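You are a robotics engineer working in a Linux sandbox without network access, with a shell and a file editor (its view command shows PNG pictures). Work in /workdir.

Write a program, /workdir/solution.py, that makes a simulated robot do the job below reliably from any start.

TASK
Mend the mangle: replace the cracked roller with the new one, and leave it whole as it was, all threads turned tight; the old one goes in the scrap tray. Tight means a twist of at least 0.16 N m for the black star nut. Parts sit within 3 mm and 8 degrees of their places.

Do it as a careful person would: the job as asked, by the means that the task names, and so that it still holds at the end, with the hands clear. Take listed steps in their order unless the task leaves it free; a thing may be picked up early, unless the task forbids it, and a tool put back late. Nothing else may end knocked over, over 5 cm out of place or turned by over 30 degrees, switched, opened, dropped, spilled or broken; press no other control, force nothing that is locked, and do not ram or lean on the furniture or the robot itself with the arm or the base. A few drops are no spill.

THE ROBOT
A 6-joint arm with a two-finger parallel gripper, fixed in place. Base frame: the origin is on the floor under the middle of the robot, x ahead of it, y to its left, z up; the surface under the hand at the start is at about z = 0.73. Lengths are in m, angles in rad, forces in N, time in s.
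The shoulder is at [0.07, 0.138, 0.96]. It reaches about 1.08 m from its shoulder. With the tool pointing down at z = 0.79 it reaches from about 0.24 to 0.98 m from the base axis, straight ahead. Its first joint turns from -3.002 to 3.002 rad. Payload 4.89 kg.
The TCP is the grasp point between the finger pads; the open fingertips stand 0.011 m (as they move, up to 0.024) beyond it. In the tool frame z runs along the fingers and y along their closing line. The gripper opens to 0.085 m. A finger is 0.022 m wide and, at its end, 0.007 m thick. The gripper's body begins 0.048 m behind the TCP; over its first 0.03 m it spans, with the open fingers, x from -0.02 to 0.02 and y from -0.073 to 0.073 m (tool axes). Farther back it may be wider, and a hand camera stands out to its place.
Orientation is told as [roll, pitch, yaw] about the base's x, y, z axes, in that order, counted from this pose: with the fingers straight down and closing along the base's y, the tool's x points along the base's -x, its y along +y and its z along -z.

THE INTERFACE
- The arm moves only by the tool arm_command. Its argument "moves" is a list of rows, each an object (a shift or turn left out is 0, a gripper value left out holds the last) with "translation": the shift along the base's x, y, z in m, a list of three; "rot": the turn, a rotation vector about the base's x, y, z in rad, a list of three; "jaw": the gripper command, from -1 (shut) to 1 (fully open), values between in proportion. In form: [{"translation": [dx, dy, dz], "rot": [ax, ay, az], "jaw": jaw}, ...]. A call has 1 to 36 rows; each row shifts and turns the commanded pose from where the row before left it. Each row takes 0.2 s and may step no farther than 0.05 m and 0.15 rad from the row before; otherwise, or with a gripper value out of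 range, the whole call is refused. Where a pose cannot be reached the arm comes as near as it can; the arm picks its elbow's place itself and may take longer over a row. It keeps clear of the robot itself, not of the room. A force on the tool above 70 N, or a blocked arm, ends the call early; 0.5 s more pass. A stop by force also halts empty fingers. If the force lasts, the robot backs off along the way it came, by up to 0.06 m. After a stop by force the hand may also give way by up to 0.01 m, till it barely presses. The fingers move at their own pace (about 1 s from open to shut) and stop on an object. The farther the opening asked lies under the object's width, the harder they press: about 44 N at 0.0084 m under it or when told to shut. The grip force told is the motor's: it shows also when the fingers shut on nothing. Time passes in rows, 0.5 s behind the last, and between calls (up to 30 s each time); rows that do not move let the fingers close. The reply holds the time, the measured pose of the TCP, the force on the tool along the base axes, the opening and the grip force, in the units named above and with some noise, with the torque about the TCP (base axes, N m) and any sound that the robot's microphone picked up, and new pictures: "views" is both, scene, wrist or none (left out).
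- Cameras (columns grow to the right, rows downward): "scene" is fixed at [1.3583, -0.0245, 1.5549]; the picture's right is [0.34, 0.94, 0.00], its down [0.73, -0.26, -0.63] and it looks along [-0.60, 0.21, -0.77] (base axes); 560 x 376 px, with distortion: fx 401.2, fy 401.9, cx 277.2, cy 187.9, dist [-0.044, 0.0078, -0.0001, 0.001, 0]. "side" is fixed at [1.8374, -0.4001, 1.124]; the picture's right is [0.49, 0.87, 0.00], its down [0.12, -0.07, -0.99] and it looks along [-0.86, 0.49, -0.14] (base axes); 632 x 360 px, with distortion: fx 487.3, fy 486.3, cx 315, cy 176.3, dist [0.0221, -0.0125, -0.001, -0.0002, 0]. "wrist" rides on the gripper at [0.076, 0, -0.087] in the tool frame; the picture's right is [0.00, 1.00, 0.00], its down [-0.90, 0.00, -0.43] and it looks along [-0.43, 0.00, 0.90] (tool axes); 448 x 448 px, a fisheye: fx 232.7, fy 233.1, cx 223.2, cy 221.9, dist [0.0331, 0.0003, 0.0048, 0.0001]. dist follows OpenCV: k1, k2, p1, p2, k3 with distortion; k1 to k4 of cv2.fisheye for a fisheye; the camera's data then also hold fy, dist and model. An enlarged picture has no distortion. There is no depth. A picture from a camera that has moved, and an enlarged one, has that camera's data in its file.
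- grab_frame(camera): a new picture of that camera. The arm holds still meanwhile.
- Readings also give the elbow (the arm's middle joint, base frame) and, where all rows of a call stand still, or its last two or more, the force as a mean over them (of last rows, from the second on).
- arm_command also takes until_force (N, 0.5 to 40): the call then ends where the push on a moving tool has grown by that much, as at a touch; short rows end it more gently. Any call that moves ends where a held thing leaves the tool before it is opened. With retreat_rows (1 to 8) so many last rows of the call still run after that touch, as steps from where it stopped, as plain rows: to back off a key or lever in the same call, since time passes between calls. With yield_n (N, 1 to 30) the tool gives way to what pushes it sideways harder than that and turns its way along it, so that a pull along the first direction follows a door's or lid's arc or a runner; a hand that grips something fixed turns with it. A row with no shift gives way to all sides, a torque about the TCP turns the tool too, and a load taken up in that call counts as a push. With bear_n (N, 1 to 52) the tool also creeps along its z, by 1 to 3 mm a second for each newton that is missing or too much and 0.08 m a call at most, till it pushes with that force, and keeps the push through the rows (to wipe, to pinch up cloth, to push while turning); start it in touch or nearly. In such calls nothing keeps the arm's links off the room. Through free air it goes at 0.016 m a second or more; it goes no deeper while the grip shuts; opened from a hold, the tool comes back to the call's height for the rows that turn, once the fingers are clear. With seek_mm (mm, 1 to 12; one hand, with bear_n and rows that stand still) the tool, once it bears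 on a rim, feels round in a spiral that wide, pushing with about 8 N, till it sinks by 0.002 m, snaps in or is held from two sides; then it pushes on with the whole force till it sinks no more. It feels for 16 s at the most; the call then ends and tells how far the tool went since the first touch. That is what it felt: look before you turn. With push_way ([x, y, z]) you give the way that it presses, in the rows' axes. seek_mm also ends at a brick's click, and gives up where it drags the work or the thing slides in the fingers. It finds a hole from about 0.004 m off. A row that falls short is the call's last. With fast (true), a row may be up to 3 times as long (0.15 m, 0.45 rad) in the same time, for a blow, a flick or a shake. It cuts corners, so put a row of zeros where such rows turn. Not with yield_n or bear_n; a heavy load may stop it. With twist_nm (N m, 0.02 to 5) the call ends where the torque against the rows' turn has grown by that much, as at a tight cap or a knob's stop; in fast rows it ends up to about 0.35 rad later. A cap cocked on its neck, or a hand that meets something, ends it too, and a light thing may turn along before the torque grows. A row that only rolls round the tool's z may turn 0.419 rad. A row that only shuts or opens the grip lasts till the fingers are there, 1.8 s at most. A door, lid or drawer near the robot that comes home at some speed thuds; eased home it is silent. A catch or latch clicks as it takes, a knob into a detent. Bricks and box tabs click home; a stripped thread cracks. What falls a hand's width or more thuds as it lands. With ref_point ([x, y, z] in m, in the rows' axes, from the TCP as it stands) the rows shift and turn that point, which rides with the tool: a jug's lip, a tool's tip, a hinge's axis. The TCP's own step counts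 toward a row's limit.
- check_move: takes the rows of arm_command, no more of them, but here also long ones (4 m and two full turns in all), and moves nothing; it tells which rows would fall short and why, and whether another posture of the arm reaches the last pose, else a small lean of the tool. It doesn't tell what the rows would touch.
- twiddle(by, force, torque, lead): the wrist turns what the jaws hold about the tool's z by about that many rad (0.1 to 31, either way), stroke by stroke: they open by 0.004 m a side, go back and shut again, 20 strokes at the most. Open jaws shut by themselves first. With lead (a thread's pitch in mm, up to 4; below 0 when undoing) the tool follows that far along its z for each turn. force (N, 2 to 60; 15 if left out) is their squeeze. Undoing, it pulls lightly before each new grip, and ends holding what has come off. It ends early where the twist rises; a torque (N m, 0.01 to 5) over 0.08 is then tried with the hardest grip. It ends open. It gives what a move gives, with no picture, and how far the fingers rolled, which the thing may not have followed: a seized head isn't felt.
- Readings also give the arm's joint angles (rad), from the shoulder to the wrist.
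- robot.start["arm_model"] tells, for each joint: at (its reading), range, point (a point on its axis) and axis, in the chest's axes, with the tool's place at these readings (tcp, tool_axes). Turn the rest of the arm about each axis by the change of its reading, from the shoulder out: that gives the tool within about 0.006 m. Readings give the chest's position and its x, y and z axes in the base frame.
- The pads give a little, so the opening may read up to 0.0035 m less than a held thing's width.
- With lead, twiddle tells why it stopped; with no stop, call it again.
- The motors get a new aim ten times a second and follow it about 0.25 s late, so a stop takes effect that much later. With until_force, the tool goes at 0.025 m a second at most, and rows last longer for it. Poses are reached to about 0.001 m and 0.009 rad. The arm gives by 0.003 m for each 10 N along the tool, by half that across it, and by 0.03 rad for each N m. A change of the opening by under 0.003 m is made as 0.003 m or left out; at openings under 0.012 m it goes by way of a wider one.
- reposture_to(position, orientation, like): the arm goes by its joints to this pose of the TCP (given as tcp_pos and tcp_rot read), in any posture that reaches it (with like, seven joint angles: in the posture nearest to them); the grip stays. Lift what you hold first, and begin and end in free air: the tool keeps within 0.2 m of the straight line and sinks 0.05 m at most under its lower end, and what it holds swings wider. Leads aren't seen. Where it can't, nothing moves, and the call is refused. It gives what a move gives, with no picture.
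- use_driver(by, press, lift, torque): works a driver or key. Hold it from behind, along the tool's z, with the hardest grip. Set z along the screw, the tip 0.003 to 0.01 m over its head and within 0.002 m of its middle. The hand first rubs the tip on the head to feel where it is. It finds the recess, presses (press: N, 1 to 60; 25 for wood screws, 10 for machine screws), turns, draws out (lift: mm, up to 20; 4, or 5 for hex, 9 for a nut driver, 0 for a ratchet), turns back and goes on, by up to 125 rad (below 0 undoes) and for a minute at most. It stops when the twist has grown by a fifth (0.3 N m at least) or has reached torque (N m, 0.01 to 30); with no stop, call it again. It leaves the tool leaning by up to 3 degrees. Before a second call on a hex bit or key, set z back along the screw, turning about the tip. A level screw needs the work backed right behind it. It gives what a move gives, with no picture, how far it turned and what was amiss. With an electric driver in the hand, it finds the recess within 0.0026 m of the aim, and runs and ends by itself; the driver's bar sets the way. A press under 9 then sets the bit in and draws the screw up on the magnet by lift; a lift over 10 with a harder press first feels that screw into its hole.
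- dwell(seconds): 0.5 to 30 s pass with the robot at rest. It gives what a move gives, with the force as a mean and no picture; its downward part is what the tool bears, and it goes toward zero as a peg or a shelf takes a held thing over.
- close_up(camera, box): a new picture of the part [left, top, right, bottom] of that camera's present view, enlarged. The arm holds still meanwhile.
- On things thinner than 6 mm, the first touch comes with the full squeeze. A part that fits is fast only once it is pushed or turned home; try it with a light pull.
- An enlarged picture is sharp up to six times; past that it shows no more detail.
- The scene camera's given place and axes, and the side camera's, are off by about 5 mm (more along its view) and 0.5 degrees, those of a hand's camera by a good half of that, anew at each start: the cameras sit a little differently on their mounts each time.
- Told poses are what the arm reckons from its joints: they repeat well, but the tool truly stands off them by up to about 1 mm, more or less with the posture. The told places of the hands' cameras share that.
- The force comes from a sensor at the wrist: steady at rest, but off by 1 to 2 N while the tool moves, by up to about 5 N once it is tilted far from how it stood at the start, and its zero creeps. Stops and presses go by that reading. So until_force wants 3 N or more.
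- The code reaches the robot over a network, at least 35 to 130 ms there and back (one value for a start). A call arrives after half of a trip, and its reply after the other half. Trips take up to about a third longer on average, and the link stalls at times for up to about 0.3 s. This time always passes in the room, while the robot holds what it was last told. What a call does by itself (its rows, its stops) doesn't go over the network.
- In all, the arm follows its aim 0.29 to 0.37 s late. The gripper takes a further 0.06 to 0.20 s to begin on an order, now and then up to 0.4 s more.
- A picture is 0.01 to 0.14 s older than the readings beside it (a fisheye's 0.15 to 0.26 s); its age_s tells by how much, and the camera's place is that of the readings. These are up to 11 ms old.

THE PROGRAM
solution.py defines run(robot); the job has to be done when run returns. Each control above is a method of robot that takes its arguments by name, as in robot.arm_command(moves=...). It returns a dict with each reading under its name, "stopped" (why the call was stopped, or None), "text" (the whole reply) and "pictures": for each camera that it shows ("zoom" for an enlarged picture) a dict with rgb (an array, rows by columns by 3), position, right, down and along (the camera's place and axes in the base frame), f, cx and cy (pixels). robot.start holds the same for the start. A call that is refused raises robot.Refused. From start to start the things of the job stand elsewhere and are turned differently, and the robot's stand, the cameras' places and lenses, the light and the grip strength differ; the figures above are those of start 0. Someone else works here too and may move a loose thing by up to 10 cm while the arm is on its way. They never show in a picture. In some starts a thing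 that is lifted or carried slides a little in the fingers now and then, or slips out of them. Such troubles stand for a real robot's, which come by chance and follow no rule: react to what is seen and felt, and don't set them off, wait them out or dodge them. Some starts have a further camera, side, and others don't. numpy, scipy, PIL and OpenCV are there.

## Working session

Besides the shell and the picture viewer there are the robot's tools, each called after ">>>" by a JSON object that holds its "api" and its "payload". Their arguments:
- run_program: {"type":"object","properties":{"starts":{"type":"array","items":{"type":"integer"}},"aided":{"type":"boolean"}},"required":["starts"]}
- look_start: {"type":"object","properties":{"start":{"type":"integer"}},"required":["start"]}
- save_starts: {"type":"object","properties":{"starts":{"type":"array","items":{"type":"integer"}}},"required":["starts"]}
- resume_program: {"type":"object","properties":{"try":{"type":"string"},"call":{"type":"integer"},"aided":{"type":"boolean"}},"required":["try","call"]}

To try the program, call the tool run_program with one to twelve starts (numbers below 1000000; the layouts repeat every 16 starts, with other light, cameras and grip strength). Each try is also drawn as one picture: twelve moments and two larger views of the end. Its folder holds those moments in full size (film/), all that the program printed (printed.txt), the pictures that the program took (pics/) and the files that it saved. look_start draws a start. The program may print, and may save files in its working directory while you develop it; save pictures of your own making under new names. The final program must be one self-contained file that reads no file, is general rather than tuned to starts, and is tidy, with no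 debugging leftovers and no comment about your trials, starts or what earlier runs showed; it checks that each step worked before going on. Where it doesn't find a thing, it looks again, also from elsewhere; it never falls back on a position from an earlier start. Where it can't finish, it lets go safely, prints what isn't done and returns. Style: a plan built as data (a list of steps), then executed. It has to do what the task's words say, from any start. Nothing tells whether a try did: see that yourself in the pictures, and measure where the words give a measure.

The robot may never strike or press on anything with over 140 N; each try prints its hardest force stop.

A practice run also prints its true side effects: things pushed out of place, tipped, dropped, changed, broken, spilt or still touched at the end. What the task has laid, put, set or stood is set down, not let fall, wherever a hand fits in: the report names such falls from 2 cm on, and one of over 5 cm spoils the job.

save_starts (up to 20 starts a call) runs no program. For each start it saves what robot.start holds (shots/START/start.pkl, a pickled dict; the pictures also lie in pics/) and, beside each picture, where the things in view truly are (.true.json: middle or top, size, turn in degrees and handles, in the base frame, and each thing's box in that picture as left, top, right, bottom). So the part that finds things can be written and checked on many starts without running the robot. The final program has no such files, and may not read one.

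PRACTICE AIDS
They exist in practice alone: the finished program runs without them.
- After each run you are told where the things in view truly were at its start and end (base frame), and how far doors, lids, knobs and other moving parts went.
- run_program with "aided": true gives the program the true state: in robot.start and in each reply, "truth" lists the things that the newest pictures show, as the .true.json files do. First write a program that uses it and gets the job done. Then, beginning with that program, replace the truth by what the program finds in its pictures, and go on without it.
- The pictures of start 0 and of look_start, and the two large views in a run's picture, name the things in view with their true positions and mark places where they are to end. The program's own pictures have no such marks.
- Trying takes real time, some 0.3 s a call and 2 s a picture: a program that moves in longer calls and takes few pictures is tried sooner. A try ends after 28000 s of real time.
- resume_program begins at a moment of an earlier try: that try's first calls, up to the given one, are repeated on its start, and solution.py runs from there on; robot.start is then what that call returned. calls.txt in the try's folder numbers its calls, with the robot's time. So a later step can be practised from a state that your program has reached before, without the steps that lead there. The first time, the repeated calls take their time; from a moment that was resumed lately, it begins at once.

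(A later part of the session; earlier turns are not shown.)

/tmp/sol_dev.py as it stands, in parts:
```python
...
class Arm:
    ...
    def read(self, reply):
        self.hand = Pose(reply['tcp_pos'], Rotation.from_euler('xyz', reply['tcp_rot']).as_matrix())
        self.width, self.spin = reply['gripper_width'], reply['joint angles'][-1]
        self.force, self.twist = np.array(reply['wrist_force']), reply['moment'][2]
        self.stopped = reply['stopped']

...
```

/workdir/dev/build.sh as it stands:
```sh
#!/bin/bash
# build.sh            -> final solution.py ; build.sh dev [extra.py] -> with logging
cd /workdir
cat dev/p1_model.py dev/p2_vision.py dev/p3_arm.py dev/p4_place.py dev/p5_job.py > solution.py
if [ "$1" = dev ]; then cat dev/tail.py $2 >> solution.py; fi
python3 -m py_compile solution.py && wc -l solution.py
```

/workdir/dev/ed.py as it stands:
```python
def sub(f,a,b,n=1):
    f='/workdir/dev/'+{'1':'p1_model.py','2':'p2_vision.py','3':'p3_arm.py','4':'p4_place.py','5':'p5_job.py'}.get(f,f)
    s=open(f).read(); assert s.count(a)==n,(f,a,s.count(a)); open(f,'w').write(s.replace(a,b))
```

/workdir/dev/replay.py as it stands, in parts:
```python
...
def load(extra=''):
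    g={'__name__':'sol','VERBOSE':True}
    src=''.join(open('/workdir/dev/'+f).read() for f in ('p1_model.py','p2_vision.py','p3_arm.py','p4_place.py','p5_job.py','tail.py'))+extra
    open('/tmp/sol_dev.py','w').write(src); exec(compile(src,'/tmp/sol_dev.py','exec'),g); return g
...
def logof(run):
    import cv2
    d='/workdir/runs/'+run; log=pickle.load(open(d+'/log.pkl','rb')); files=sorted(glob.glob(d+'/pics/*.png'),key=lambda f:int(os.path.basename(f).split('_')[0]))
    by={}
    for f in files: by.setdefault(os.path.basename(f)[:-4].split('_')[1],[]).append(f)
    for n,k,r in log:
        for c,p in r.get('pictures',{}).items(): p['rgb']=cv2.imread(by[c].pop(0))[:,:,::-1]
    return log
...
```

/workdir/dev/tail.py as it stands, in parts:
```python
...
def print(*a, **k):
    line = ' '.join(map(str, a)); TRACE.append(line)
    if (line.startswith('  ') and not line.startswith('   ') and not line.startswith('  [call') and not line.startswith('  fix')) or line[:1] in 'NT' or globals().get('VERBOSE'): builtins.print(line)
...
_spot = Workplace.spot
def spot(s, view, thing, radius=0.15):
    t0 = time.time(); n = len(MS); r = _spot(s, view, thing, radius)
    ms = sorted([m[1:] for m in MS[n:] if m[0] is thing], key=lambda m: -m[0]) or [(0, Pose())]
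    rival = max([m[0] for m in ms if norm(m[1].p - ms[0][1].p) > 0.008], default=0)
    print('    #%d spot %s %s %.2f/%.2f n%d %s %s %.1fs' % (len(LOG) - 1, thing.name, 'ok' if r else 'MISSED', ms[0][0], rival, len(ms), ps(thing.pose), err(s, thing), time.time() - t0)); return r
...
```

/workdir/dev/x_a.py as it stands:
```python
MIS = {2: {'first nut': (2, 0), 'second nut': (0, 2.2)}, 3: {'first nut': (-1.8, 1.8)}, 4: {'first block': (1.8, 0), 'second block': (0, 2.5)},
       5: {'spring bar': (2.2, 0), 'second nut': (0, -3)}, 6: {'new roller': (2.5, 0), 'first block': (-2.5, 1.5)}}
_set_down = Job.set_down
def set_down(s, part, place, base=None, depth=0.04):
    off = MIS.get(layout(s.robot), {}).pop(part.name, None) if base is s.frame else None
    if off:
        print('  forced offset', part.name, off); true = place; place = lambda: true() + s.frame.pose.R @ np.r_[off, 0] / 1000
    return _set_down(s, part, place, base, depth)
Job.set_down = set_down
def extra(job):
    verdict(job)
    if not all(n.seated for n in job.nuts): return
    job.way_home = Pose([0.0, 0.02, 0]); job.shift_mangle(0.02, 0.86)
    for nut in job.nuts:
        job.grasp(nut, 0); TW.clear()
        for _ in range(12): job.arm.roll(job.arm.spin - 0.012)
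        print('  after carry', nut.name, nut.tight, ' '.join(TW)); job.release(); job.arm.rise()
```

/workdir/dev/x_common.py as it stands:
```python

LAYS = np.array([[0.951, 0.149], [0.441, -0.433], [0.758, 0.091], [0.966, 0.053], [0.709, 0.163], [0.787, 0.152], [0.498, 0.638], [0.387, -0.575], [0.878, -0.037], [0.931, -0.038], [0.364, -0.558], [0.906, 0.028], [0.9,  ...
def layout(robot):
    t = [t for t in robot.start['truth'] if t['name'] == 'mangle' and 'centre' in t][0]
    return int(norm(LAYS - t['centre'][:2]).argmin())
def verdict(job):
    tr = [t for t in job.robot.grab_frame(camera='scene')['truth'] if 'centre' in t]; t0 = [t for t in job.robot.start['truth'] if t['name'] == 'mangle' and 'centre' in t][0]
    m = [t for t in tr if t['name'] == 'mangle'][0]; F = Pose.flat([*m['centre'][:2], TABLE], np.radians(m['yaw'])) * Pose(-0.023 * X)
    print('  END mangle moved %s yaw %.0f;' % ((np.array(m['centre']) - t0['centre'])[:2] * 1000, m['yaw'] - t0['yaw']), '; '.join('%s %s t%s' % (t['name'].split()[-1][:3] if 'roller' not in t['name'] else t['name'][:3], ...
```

>>> {"api": "run_program", "payload": {"starts": [34,35,36,37,38,41,42,43,46,48], "aided": true}}

```text
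start 34: the program ran to its end; ended at 7 s after 3 calls; force stops 0; side effects: none; picture: runs/018_start34/film.png
truly, at the start (base frame, m): mangle middle [0.758, 0.091, 0.795], turned -54.0 degrees; new roller middle [0.812, 0.298, 0.757], turned -65.0 degrees; pressure block middle [0.69, 0.187, 0.813], turned -54.0 degrees; pressure block middle [0.8, 0.032, 0.812], turned -54.0 degrees; wooden spring bar middle [0.746, 0.11, 0.832], turned -54.0 degrees; black star nut middle [0.676, 0.207, 0.846], turned -54.0 degrees; black star nut middle [0.815, 0.012, 0.846], turned -54.0 degrees; cracked roller middle [0.745, 0.109, 0.79], turned -54.0 degrees; scrap tray top [0.459, 0.462, 0.734], turned -27.0 degrees; scrap tray middle [0.459, 0.462, 0.745], turned -27.0 degrees
truly, at the end (base frame, m): mangle middle [0.758, 0.091, 0.795], turned -54.0 degrees; new roller middle [0.812, 0.298, 0.757], turned -65.0 degrees; pressure block middle [0.69, 0.187, 0.813], turned -54.0 degrees; pressure block middle [0.8, 0.032, 0.812], turned -54.0 degrees; wooden spring bar middle [0.746, 0.11, 0.832], turned -54.0 degrees; black star nut middle [0.676, 0.207, 0.846], turned -54.0 degrees; black star nut middle [0.815, 0.012, 0.846], turned -54.0 degrees; cracked roller middle [0.745, 0.109, 0.79], turned -54.0 degrees; scrap tray top [0.459, 0.462, 0.734], turned -27.0 degrees
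Traceback (most recent call last):
  File "solution.py", line 1619, in run
    _run(robot)
    ~~~~^^^^^^^
  File "solution.py", line 1531, in run
    if not attempt(job, step, names):
           ~~~~~~~^^^^^^^^^^^^^^^^^^
  File "solution.py", line 1611, in attempt
    r = _attempt(job, step, names, *a)
  File "solution.py", line 1520, in attempt
    step(job, *(job.things[name] for name in names))
    ~~~~^^^^^^^^^^^^^^^^^^^^^^^^^^^^^^^^^^^^^^^^^^^^
  File "solution.py", line 996, in find_mangle
    if self.spot(self.far_views[-1:], self.frame, 0.3, SURE):
       ~~~~~~~~~^^^^^^^^^^^^^^^^^^^^^^^^^^^^^^^^^^^^^^^^^^^^
TypeError: spot() takes from 3 to 4 positional arguments but 5 were given

  [end call 3, t 7, real 9]

start 35: the program ran to its end; ended at 7 s after 3 calls; force stops 0; side effects: none; picture: runs/018_start35/film.png
truly, at the start (base frame, m): mangle middle [0.966, 0.053, 0.795], turned 10.0 degrees; new roller middle [0.913, 0.235, 0.757], turned -10.0 degrees; pressure block middle [0.85, 0.033, 0.813], turned 10.0 degrees; pressure block middle [1.038, 0.065, 0.812], turned 10.0 degrees; wooden spring bar middle [0.944, 0.05, 0.832], turned 10.0 degrees; black star nut middle [0.826, 0.029, 0.846], turned 10.0 degrees; black star nut middle [1.062, 0.07, 0.846], turned 10.0 degrees; cracked roller middle [0.944, 0.049, 0.79], turned 10.0 degrees; scrap tray top [0.565, 0.095, 0.734], turned 4.0 degrees
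truly, at the end (base frame, m): mangle middle [0.966, 0.053, 0.795], turned 10.0 degrees; new roller middle [0.913, 0.235, 0.757], turned -10.0 degrees; pressure block middle [0.85, 0.033, 0.813], turned 10.0 degrees; pressure block middle [1.038, 0.065, 0.812], turned 10.0 degrees; wooden spring bar middle [0.944, 0.05, 0.832], turned 10.0 degrees; black star nut middle [0.826, 0.029, 0.846], turned 10.0 degrees; black star nut middle [1.062, 0.07, 0.846], turned 10.0 degrees; cracked roller middle [0.944, 0.049, 0.79], turned 10.0 degrees; scrap tray top [0.565, 0.095, 0.734], turned 4.0 degrees; scrap tray middle [0.565, 0.095, 0.745], turned 4.0 degrees; airer winch crank middle [0.68, 0.399, 1.155], turned to 0.0 degrees (shut 0.0, open 1440.0); roller cradle middle [0.913, 0.235, 0.739], turned -10.0 degrees
truly, parts that move: airer winch crank turns from 0 (shut) to 1440 (open) degrees: 0 at the start, 0 to 0 on the way, 0 at the end
Traceback (most recent call last):
  File "solution.py", line 1619, in run
    _run(robot)
    ~~~~^^^^^^^
  File "solution.py", line 1531, in run
    if not attempt(job, step, names):
           ~~~~~~~^^^^^^^^^^^^^^^^^^
  File "solution.py", line 1611, in attempt
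    r = _attempt(job, step, names, *a)
  File "solution.py", line 1520, in attempt
    step(job, *(job.things[name] for name in names))
    ~~~~^^^^^^^^^^^^^^^^^^^^^^^^^^^^^^^^^^^^^^^^^^^^
  File "solution.py", line 996, in find_mangle
    if self.spot(self.far_views[-1:], self.frame, 0.3, SURE):
       ~~~~~~~~~^^^^^^^^^^^^^^^^^^^^^^^^^^^^^^^^^^^^^^^^^^^^
TypeError: spot() takes from 3 to 4 positional arguments but 5 were given

  [end call 3, t 7, real 11]

start 36: the program ran to its end; ended at 7 s after 3 calls; force stops 0; side effects: none; picture: runs/018_start36/film.png
truly, at the start (base frame, m): mangle middle [0.709, 0.162, 0.795], turned -64.0 degrees; new roller middle [0.852, 0.301, 0.757], turned -38.0 degrees; pressure block middle [0.657, 0.268, 0.813], turned -64.0 degrees; pressure block middle [0.741, 0.097, 0.812], turned -64.0 degrees; wooden spring bar middle [0.7, 0.183, 0.832], turned -64.0 degrees; black star nut middle [0.646, 0.29, 0.846], turned -64.0 degrees; black star nut middle [0.752, 0.075, 0.846], turned -64.0 degrees; cracked roller middle [0.699, 0.182, 0.79], turned -64.0 degrees; scrap tray top [0.516, 0.458, 0.734], turned -63.0 degrees; scrap tray middle [0.516, 0.458, 0.745], turned -63.0 degrees; airer winch crank middle [0.834, 0.579, 1.155], turned to 0.0 degrees (shut 0.0, open 1440.0)
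truly, at the end (base frame, m): mangle middle [0.709, 0.162, 0.795], turned -64.0 degrees; new roller middle [0.852, 0.301, 0.757], turned -38.0 degrees; pressure block middle [0.657, 0.268, 0.813], turned -64.0 degrees; pressure block middle [0.741, 0.097, 0.812], turned -64.0 degrees; wooden spring bar middle [0.7, 0.183, 0.832], turned -64.0 degrees; black star nut middle [0.646, 0.29, 0.846], turned -64.0 degrees; black star nut middle [0.752, 0.075, 0.846], turned -64.0 degrees; cracked roller middle [0.699, 0.182, 0.79], turned -64.0 degrees; scrap tray top [0.516, 0.458, 0.734], turned -63.0 degrees
truly, parts that move: airer winch crank turns from 0 (shut) to 1440 (open) degrees: 0 at the start, 0 to 0 on the way, 0 at the end
Traceback (most recent call last):
  File "solution.py", line 1619, in run
    _run(robot)
    ~~~~^^^^^^^
  File "solution.py", line 1531, in run
    if not attempt(job, step, names):
           ~~~~~~~^^^^^^^^^^^^^^^^^^
  File "solution.py", line 1611, in attempt
    r = _attempt(job, step, names, *a)
  File "solution.py", line 1520, in attempt
    step(job, *(job.things[name] for name in names))
    ~~~~^^^^^^^^^^^^^^^^^^^^^^^^^^^^^^^^^^^^^^^^^^^^
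  File "solution.py", line 996, in find_mangle
    if self.spot(self.far_views[-1:], self.frame, 0.3, SURE):
       ~~~~~~~~~^^^^^^^^^^^^^^^^^^^^^^^^^^^^^^^^^^^^^^^^^^^^
TypeError: spot() takes from 3 to 4 positional arguments but 5 were given

  [end call 3, t 7, real 9]

start 37: the program ran to its end; ended at 7 s after 3 calls; force stops 0; side effects: none; picture: runs/018_start37/film.png
truly, at the start (base frame, m): mangle middle [0.787, 0.152, 0.795], turned 0.0 degrees; new roller middle [0.882, 0.385, 0.757], turned -31.0 degrees; pressure block middle [0.669, 0.151, 0.813], turned 0.0 degrees; pressure block middle [0.859, 0.152, 0.812], turned 0.0 degrees; wooden spring bar middle [0.764, 0.152, 0.832], turned 0.0 degrees; black star nut middle [0.644, 0.151, 0.846], turned 0.0 degrees; black star nut middle [0.884, 0.152, 0.846], turned 0.0 degrees; cracked roller middle [0.764, 0.151, 0.79], turned 0.0 degrees; scrap tray top [0.511, 0.52, 0.734], turned -57.0 degrees
truly, at the end (base frame, m): mangle middle [0.787, 0.152, 0.795], turned 0.0 degrees; new roller middle [0.882, 0.385, 0.757], turned -31.0 degrees; pressure block middle [0.669, 0.151, 0.813], turned 0.0 degrees; pressure block middle [0.859, 0.152, 0.812], turned 0.0 degrees; wooden spring bar middle [0.764, 0.152, 0.832], turned 0.0 degrees; black star nut middle [0.644, 0.151, 0.846], turned 0.0 degrees; black star nut middle [0.884, 0.152, 0.846], turned 0.0 degrees; cracked roller middle [0.764, 0.151, 0.79], turned 0.0 degrees; scrap tray top [0.511, 0.52, 0.734], turned -57.0 degrees
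Traceback (most recent call last):
  File "solution.py", line 1619, in run
    _run(robot)
    ~~~~^^^^^^^
  File "solution.py", line 1531, in run
    if not attempt(job, step, names):
           ~~~~~~~^^^^^^^^^^^^^^^^^^
  File "solution.py", line 1611, in attempt
    r = _attempt(job, step, names, *a)
  File "solution.py", line 1520, in attempt
    step(job, *(job.things[name] for name in names))
    ~~~~^^^^^^^^^^^^^^^^^^^^^^^^^^^^^^^^^^^^^^^^^^^^
  File "solution.py", line 996, in find_mangle
    if self.spot(self.far_views[-1:], self.frame, 0.3, SURE):
       ~~~~~~~~~^^^^^^^^^^^^^^^^^^^^^^^^^^^^^^^^^^^^^^^^^^^^
TypeError: spot() takes from 3 to 4 positional arguments but 5 were given

  [end call 3, t 7, real 8]

start 38: the program ran to its end; ended at 6 s after 3 calls; force stops 0; side effects: none; picture: runs/018_start38/film.png
truly, at the start (base frame, m): mangle middle [0.498, 0.638, 0.795], turned 32.0 degrees; new roller middle [0.472, 0.83, 0.757], turned 3.0 degrees; pressure block middle [0.399, 0.575, 0.813], turned 32.0 degrees; pressure block middle [0.56, 0.676, 0.812], turned 32.0 degrees; wooden spring bar middle [0.479, 0.627, 0.832], turned 32.0 degrees; black star nut middle [0.378, 0.562, 0.846], turned 32.0 degrees; black star nut middle [0.581, 0.69, 0.846], turned 32.0 degrees; cracked roller middle [0.479, 0.625, 0.79], turned 32.0 degrees; scrap tray top [0.138, 0.714, 0.734], turned -20.0 degrees
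truly, at the end (base frame, m): mangle middle [0.498, 0.638, 0.795], turned 32.0 degrees; new roller middle [0.472, 0.83, 0.757], turned 3.0 degrees; pressure block middle [0.399, 0.575, 0.813], turned 32.0 degrees; pressure block middle [0.56, 0.676, 0.812], turned 32.0 degrees; wooden spring bar middle [0.479, 0.627, 0.832], turned 32.0 degrees; black star nut middle [0.378, 0.562, 0.846], turned 32.0 degrees; black star nut middle [0.581, 0.69, 0.846], turned 32.0 degrees; cracked roller middle [0.479, 0.625, 0.79], turned 32.0 degrees; scrap tray top [0.138, 0.714, 0.734], turned -20.0 degrees
Traceback (most recent call last):
  File "solution.py", line 1619, in run
    _run(robot)
    ~~~~^^^^^^^
  File "solution.py", line 1531, in run
    if not attempt(job, step, names):
           ~~~~~~~^^^^^^^^^^^^^^^^^^
  File "solution.py", line 1611, in attempt
    r = _attempt(job, step, names, *a)
  File "solution.py", line 1520, in attempt
    step(job, *(job.things[name] for name in names))
    ~~~~^^^^^^^^^^^^^^^^^^^^^^^^^^^^^^^^^^^^^^^^^^^^
  File "solution.py", line 996, in find_mangle
    if self.spot(self.far_views[-1:], self.frame, 0.3, SURE):
       ~~~~~~~~~^^^^^^^^^^^^^^^^^^^^^^^^^^^^^^^^^^^^^^^^^^^^
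TypeError: spot() takes from 3 to 4 positional arguments but 5 were given

  [end call 3, t 6, real 9]

start 41: the program ran to its end; ended at 7 s after 3 calls; force stops 0; side effects: none; picture: runs/018_start41/film.png
truly, at the start (base frame, m): mangle middle [0.931, -0.038, 0.795], turned 15.0 degrees; new roller middle [0.95, 0.179, 0.757], turned 24.0 degrees; pressure block middle [0.817, -0.069, 0.813], turned 15.0 degrees; pressure block middle [1.001, -0.019, 0.812], turned 15.0 degrees; wooden spring bar middle [0.909, -0.043, 0.832], turned 15.0 degrees; black star nut middle [0.793, -0.075, 0.846], turned 15.0 degrees; black star nut middle [1.025, -0.012, 0.846], turned 15.0 degrees; cracked roller middle [0.909, -0.044, 0.79], turned 15.0 degrees; scrap tray top [0.594, 0.007, 0.734], turned 19.0 degrees; airer winch crank middle [0.73, 0.349, 1.155], turned to 0.0 degrees (shut 0.0, open 1440.0); iron plug middle [0.6, 0.487, 1.081], turned -180.0 degrees; scrap tray middle [0.594, 0.007, 0.745], turned 19.0 degrees
truly, at the end (base frame, m): mangle middle [0.931, -0.038, 0.795], turned 15.0 degrees; new roller middle [0.95, 0.179, 0.757], turned 24.0 degrees; pressure block middle [0.817, -0.069, 0.813], turned 15.0 degrees; pressure block middle [1.001, -0.019, 0.812], turned 15.0 degrees; wooden spring bar middle [0.909, -0.043, 0.832], turned 15.0 degrees; black star nut middle [0.793, -0.075, 0.846], turned 15.0 degrees; black star nut middle [1.025, -0.012, 0.846], turned 15.0 degrees; cracked roller middle [0.909, -0.044, 0.79], turned 15.0 degrees; scrap tray top [0.594, 0.007, 0.734], turned 19.0 degrees; scrap tray middle [0.594, 0.007, 0.745], turned 19.0 degrees; airer winch crank middle [0.73, 0.349, 1.155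], turned to 0.0 degrees (shut 0.0, open 1440.0)
truly, parts that move: airer winch crank turns from 0 (shut) to 1440 (open) degrees: 0 at the start, 0 to 0 on the way, 0 at the end
Traceback (most recent call last):
  File "solution.py", line 1619, in run
    _run(robot)
    ~~~~^^^^^^^
  File "solution.py", line 1531, in run
    if not attempt(job, step, names):
           ~~~~~~~^^^^^^^^^^^^^^^^^^
  File "solution.py", line 1611, in attempt
    r = _attempt(job, step, names, *a)
  File "solution.py", line 1520, in attempt
    step(job, *(job.things[name] for name in names))
    ~~~~^^^^^^^^^^^^^^^^^^^^^^^^^^^^^^^^^^^^^^^^^^^^
  File "solution.py", line 996, in find_mangle
    if self.spot(self.far_views[-1:], self.frame, 0.3, SURE):
       ~~~~~~~~~^^^^^^^^^^^^^^^^^^^^^^^^^^^^^^^^^^^^^^^^^^^^
TypeError: spot() takes from 3 to 4 positional arguments but 5 were given

  [end call 3, t 7, real 11]

start 42: the program ran to its end; ended at 7 s after 3 calls; force stops 0; side effects: none; picture: runs/018_start42/film.png
truly, at the start (base frame, m): mangle middle [0.364, -0.557, 0.795], turned -156.0 degrees; new roller middle [0.578, -0.63, 0.757], turned -155.0 degrees; pressure block middle [0.472, -0.51, 0.813], turned -156.0 degrees; pressure block middle [0.298, -0.586, 0.812], turned -156.0 degrees; wooden spring bar middle [0.385, -0.549, 0.832], turned -156.0 degrees; black star nut middle [0.495, -0.5, 0.846], turned -156.0 degrees; black star nut middle [0.275, -0.596, 0.846], turned -156.0 degrees; cracked roller middle [0.384, -0.548, 0.79], turned -156.0 degrees; scrap tray top [0.706, -0.292, 0.734], turned -131.0 degrees
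truly, at the end (base frame, m): mangle middle [0.364, -0.557, 0.795], turned -156.0 degrees; new roller middle [0.578, -0.63, 0.757], turned -155.0 degrees; pressure block middle [0.472, -0.51, 0.813], turned -156.0 degrees; pressure block middle [0.298, -0.586, 0.812], turned -156.0 degrees; wooden spring bar middle [0.385, -0.549, 0.832], turned -156.0 degrees; black star nut middle [0.495, -0.5, 0.846], turned -156.0 degrees; black star nut middle [0.275, -0.596, 0.846], turned -156.0 degrees; cracked roller middle [0.384, -0.548, 0.79], turned -156.0 degrees; scrap tray top [0.706, -0.292, 0.734], turned -131.0 degrees
Traceback (most recent call last):
  File "solution.py", line 1619, in run
    _run(robot)
    ~~~~^^^^^^^
  File "solution.py", line 1531, in run
    if not attempt(job, step, names):
           ~~~~~~~^^^^^^^^^^^^^^^^^^
  File "solution.py", line 1611, in attempt
    r = _attempt(job, step, names, *a)
  File "solution.py", line 1520, in attempt
    step(job, *(job.things[name] for name in names))
    ~~~~^^^^^^^^^^^^^^^^^^^^^^^^^^^^^^^^^^^^^^^^^^^^
  File "solution.py", line 996, in find_mangle
    if self.spot(self.far_views[-1:], self.frame, 0.3, SURE):
       ~~~~~~~~~^^^^^^^^^^^^^^^^^^^^^^^^^^^^^^^^^^^^^^^^^^^^
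TypeError: spot() takes from 3 to 4 positional arguments but 5 were given

  [end call 3, t 6, real 8]

start 43: the program ran to its end; ended at 7 s after 3 calls; force stops 0; side effects: none; picture: runs/018_start43/film.png
truly, at the start (base frame, m): mangle middle [0.906, 0.028, 0.795], turned -17.0 degrees; new roller middle [0.872, 0.242, 0.757], turned 3.0 degrees; pressure block middle [0.794, 0.063, 0.813], turned -17.0 degrees; pressure block middle [0.975, 0.007, 0.812], turned -17.0 degrees; wooden spring bar middle [0.885, 0.036, 0.832], turned -17.0 degrees; black star nut middle [0.77, 0.07, 0.846], turned -17.0 degrees; black star nut middle [0.999, 0.0, 0.846], turned -17.0 degrees; cracked roller middle [0.884, 0.035, 0.79], turned -17.0 degrees; scrap tray top [0.539, 0.098, 0.734], turned -7.0 degrees; scrap tray middle [0.539, 0.098, 0.745], turned -7.0 degrees
truly, at the end (base frame, m): mangle middle [0.906, 0.028, 0.795], turned -17.0 degrees; new roller middle [0.872, 0.242, 0.757], turned 3.0 degrees; pressure block middle [0.794, 0.063, 0.813], turned -17.0 degrees; pressure block middle [0.975, 0.007, 0.812], turned -17.0 degrees; wooden spring bar middle [0.885, 0.036, 0.832], turned -17.0 degrees; black star nut middle [0.77, 0.07, 0.846], turned -17.0 degrees; black star nut middle [0.999, 0.0, 0.846], turned -17.0 degrees; cracked roller middle [0.884, 0.035, 0.79], turned -17.0 degrees; scrap tray top [0.539, 0.098, 0.734], turned -7.0 degrees; scrap tray middle [0.539, 0.098, 0.745], turned -7.0 degrees; airer winch crank middle [0.68, 0.399, 1.155], turned to 0.0 degrees (shut 0.0, open 1440.0); roller cradle middle [0.872, 0.242, 0.739], turned 3.0 degrees
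truly, parts that move: airer winch crank turns from 0 (shut) to 1440 (open) degrees: 0 at the start, 0 to 0 on the way, 0 at the end
Traceback (most recent call last):
  File "solution.py", line 1619, in run
    _run(robot)
    ~~~~^^^^^^^
  File "solution.py", line 1531, in run
    if not attempt(job, step, names):
           ~~~~~~~^^^^^^^^^^^^^^^^^^
  File "solution.py", line 1611, in attempt
    r = _attempt(job, step, names, *a)
  File "solution.py", line 1520, in attempt
    step(job, *(job.things[name] for name in names))
    ~~~~^^^^^^^^^^^^^^^^^^^^^^^^^^^^^^^^^^^^^^^^^^^^
  File "solution.py", line 996, in find_mangle
    if self.spot(self.far_views[-1:], self.frame, 0.3, SURE):
       ~~~~~~~~~^^^^^^^^^^^^^^^^^^^^^^^^^^^^^^^^^^^^^^^^^^^^
TypeError: spot() takes from 3 to 4 positional arguments but 5 were given

  [end call 3, t 7, real 11]

start 46: the program ran to its end; ended at 5 s after 3 calls; force stops 0; side effects: none; picture: runs/018_start46/film.png
truly, at the start (base frame, m): mangle middle [0.476, -0.637, 0.795], turned -74.0 degrees; new roller middle [0.678, -0.54, 0.757], turned -82.0 degrees; pressure block middle [0.442, -0.524, 0.813], turned -74.0 degrees; pressure block middle [0.496, -0.706, 0.812], turned -74.0 degrees; wooden spring bar middle [0.47, -0.615, 0.832], turned -74.0 degrees; black star nut middle [0.435, -0.5, 0.846], turned -74.0 degrees; black star nut middle [0.503, -0.73, 0.846], turned -74.0 degrees; cracked roller middle [0.469, -0.615, 0.79], turned -74.0 degrees; scrap tray top [0.553, -0.214, 0.734], turned -105.0 degrees; airer winch crank middle [0.849, -0.33, 1.155], turned to 0.0 degrees (shut 0.0, open 1440.0); scrap tray middle [0.553, -0.214, 0.745], turned -105.0 degrees; roller cradle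 middle [0.678, -0.54, 0.739], turned -82.0 degrees
truly, at the end (base frame, m): mangle middle [0.476, -0.637, 0.795], turned -74.0 degrees; new roller middle [0.678, -0.54, 0.757], turned -82.0 degrees; pressure block middle [0.442, -0.524, 0.813], turned -74.0 degrees; pressure block middle [0.496, -0.706, 0.812], turned -74.0 degrees; wooden spring bar middle [0.47, -0.615, 0.832], turned -74.0 degrees; black star nut middle [0.435, -0.5, 0.846], turned -74.0 degrees; black star nut middle [0.503, -0.73, 0.846], turned -74.0 degrees; cracked roller middle [0.469, -0.615, 0.79], turned -74.0 degrees; scrap tray top [0.553, -0.214, 0.734], turned -105.0 degrees; scrap tray middle [0.553, -0.214, 0.745], turned -105.0 degrees
truly, parts that move: airer winch crank turns from 0 (shut) to 1440 (open) degrees: 0 at the start, 0 to 0 on the way, 0 at the end
Traceback (most recent call last):
  File "solution.py", line 1619, in run
    _run(robot)
    ~~~~^^^^^^^
  File "solution.py", line 1531, in run
    if not attempt(job, step, names):
           ~~~~~~~^^^^^^^^^^^^^^^^^^
  File "solution.py", line 1611, in attempt
    r = _attempt(job, step, names, *a)
  File "solution.py", line 1520, in attempt
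    step(job, *(job.things[name] for name in names))
    ~~~~^^^^^^^^^^^^^^^^^^^^^^^^^^^^^^^^^^^^^^^^^^^^
  File "solution.py", line 996, in find_mangle
    if self.spot(self.far_views[-1:], self.frame, 0.3, SURE):
       ~~~~~~~~~^^^^^^^^^^^^^^^^^^^^^^^^^^^^^^^^^^^^^^^^^^^^
TypeError: spot() takes from 3 to 4 positional arguments but 5 were given

  [end call 3, t 5, real 7]

start 48: the program ran to its end; ended at 8 s after 3 calls; force stops 0; side effects: none; picture: runs/018_start48/film.png
truly, at the start (base frame, m): mangle middle [0.951, 0.149, 0.795], turned 20.0 degrees; new roller middle [0.885, 0.344, 0.757], turned 6.0 degrees; pressure block middle [0.84, 0.11, 0.813], turned 20.0 degrees; pressure block middle [1.019, 0.173, 0.812], turned 20.0 degrees; wooden spring bar middle [0.93, 0.142, 0.832], turned 20.0 degrees; black star nut middle [0.817, 0.101, 0.846], turned 20.0 degrees; black star nut middle [1.043, 0.181, 0.846], turned 20.0 degrees; cracked roller middle [0.93, 0.141, 0.79], turned 20.0 degrees; scrap tray top [0.557, 0.166, 0.734], turned 3.0 degrees; airer winch crank middle [0.68, 0.499, 1.155], turned to 0.0 degrees (shut 0.0, open 1440.0)
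truly, at the end (base frame, m): mangle middle [0.951, 0.149, 0.795], turned 20.0 degrees; new roller middle [0.885, 0.344, 0.757], turned 6.0 degrees; pressure block middle [0.84, 0.11, 0.813], turned 20.0 degrees; pressure block middle [1.019, 0.173, 0.812], turned 20.0 degrees; wooden spring bar middle [0.93, 0.142, 0.832], turned 20.0 degrees; black star nut middle [0.817, 0.101, 0.846], turned 20.0 degrees; black star nut middle [1.043, 0.181, 0.846], turned 20.0 degrees; cracked roller middle [0.93, 0.141, 0.79], turned 20.0 degrees; scrap tray top [0.557, 0.166, 0.734], turned 3.0 degrees; scrap tray middle [0.557, 0.166, 0.745], turned 3.0 degrees; airer winch crank middle [0.68, 0.499, 1.155], turned to 0.0 degrees (shut 0.0, open 1440.0); roller cradle middle [0.885, 0.343, 0.739], turned 6.0 degrees
truly, parts that move: airer winch crank turns from 0 (shut) to 1440 (open) degrees: 0 at the start, 0 to 0 on the way, 0 at the end
Traceback (most recent call last):
  File "solution.py", line 1619, in run
    _run(robot)
    ~~~~^^^^^^^
  File "solution.py", line 1531, in run
    if not attempt(job, step, names):
           ~~~~~~~^^^^^^^^^^^^^^^^^^
  File "solution.py", line 1611, in attempt
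    r = _attempt(job, step, names, *a)
  File "solution.py", line 1520, in attempt
    step(job, *(job.things[name] for name in names))
    ~~~~^^^^^^^^^^^^^^^^^^^^^^^^^^^^^^^^^^^^^^^^^^^^
  File "solution.py", line 996, in find_mangle
    if self.spot(self.far_views[-1:], self.frame, 0.3, SURE):
       ~~~~~~~~~^^^^^^^^^^^^^^^^^^^^^^^^^^^^^^^^^^^^^^^^^^^^
TypeError: spot() takes from 3 to 4 positional arguments but 5 were given

  [end call 3, t 8, real 9]
```

```bash
cd /workdir && python3 - <<'E'
import sys; sys.path.insert(0,'/workdir/dev')
from ed import sub
sub('tail.py','def spot(s, view, thing, radius=0.15):','def spot(s, view, thing, *a):')
sub('tail.py','r = _spot(s, view, thing, radius)','r = _spot(s, view, thing, *a)')
E
python3 dev/replay.py 017_start30 4 | cut -c1-170 | tail -6;  python3 dev/replay.py 017_start29 90 | cut -c1-170 | tail -32; dev/build.sh dev "dev/x_common.py dev/x_a.py"
cat > /tmp/a.py <<'E'
import sys; sys.path.insert(0,'/workdir/dev')
from replay import *
g=load(open('/workdir/dev/x_common.py').read()+open('/workdir/dev/x_a.py').read())
log=logof('017_start29')
class R:
    start=log[0][2]
    def grab_frame(s,camera): return log[0][2]
class J: robot=R()
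print(g['layout'](R())); g['verdict'](J())
E
python3 /tmp/a.py
```

```text
make sure of the mangle
  [call 0, t 0, real 1]
    #3 spot mangle ok 0.67/0.35 n17 [ 471.2 -615.5  727.7] y106.4 l[-0.1  0.5] ERR [ 1.5 -0.6 -2.3] yaw 0.4 tilt 0 2.2s
survey the table
  [call 3, t 6, real 4]
  [end call 4, t 10, real 4]
    #17 spot new roller ok 0.66/0.49 n28 [660.4 696.1 757. ] y8.7 l[ 0.  -0.2] ERR [ 0.4  4.1 -0. ] yaw -1.3 tilt 0 8.8s
    #17 spot scrap tray ok 0.69/0.51 n20 [312.4 528.5 730. ] y158.7 l[0. 0.] (no truth) 4.1s
  fix [ 2.6  2.1  1.5 -3.2 -3.8  2.7] [696.5 411.9 730. ] y0.9 l[-0. -0.] ERR [-0.5  1.4 -0. ] yaw -0.1 tilt 0
bring the mangle within reach
  [call 17, t 36, real 22]
unscrew the first nut
  [call 17, t 36, real 22]
    #20 spot mangle ok 0.66/0.00 n1 [696.8 411.3 730. ] y1.2 l[-0. -0.] ERR [-0.2  0.7 -0. ] yaw 0.2 tilt 0 0.1s
    #20 spot first nut ok 0.82/0.00 n4 [576.8 409.  845.8] y0.3 l[-0.1  0.1] ERR [-0.2  1.  -0.2] yaw -0.7 tilt 0 0.2s
      #25 roll q6 -2.805 p [575.7 408.9 866.1] F [-1.9  0.3 -0.4] Mz -0.02 w 29.7
      #30 roll q6 -2.808 p [576.1 409.  867.3] F [-2.3  0.5  0.3] Mz -0.02 w 29.7
      #35 roll q6 -2.800 p [576.1 408.8 868.5] F [-2.6  1.4  0.4] Mz -0.04 w 29.7
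      #40 roll q6 -2.805 p [576.  408.9 869.7] F [-1.9  1.6 -0.8] Mz -0.03 w 29.7
      #45 roll q6 -2.801 p [576.1 409.1 871.2] F [-3.3  0.6  0. ] Mz -0.04 w 29.7
      #50 roll q6 -2.801 p [576.3 409.  872.5] F [-1.  -0.7 -0.9] Mz 0.03 w 29.7
      #55 roll q6 -2.803 p [576.3 409.  874.4] F [-0.1 -1.   0. ] Mz -0.03 w 29.7
      #56 t131 STOP stopped in row 3: the force on the tool changed by as much as was asked; the commanded pos  F[-0.6, -1.3, -1.3] z0.8744
      #62 roll q6 -2.798 p [576.8 409.1 873.8] F [ 0.4 -0.4  0.1] Mz 0.00 w 29.7
lay the first nut aside
  [call 63, t 144, real 22]
    #66 held first nut 0.77 n4 [  0.2   0.1 -20.2] y54.9 l[-0.2 -1.6] moved [-0.   0.1 -0. ] ERR [-0.2  1.   0.2] yaw 2.9 tilt 0
      #68 t154 STOP stopped in row 16: the force on the tool changed by as much as was asked; the commanded po  F[0.2, -0.4, 0.4] z0.7579
    #69 held first nut 0.79 n4 [  0.2   0.  -20.2] y52.7 l[-0.3 -2.4] moved [-0. -0. -0.] ERR [-0.5  0.7 -0.3] yaw 0.2 tilt 0
    #72 spot first nut ok 0.84/0.00 n4 [446.6 381.7 738. ] y-120.7 l[0.2 2.2] ERR [-0.4  0.7 -0. ] yaw -0.7 tilt 0 0.1s
unscrew the second nut
  [call 72, t 158, real 22]
    #74 spot mangle ok 0.74/0.00 n1 [696.7 412.1 730. ] y1.1 l[-0. -0.] ERR [-0.3  1.5 -0. ] yaw 0.1 tilt 0 0.1s
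    #74 spot second nut ok 0.75/0.00 n4 [816.8 414.5 845.8] y1.5 l[-0.1  0. ] ERR [-0.2  1.5 -0.2] yaw 0.5 tilt 0 0.2s
      #79 roll q6 -2.793 p [816.6 414.6 864.9] F [ 0.1 -0.8 -0.9] Mz 0.03 w 29.9
      #84 roll q6 -2.800 p [816.5 414.6 867.1] F [ 0.  -1.2  0.2] Mz -0.02 w 29.9
      #89 roll q6 -2.796 p [816.6 414.5 868. ] F [ 0.2 -1.3 -2.2] Mz -0.03 w 29.9
  [end call 90, t 197, real 23]
1650 solution.py
13
  END mangle moved [0. 0.] yaw 0; new [-32, 282, 27] t0; blo [-95, -1, 83] t3; blo [95, 0, 82] t3; bar [0, 0, 102] t3; nut [-120, -1, 116] t0; nut [120, 0, 116] t0; cra [0, -1, 60] t1
```

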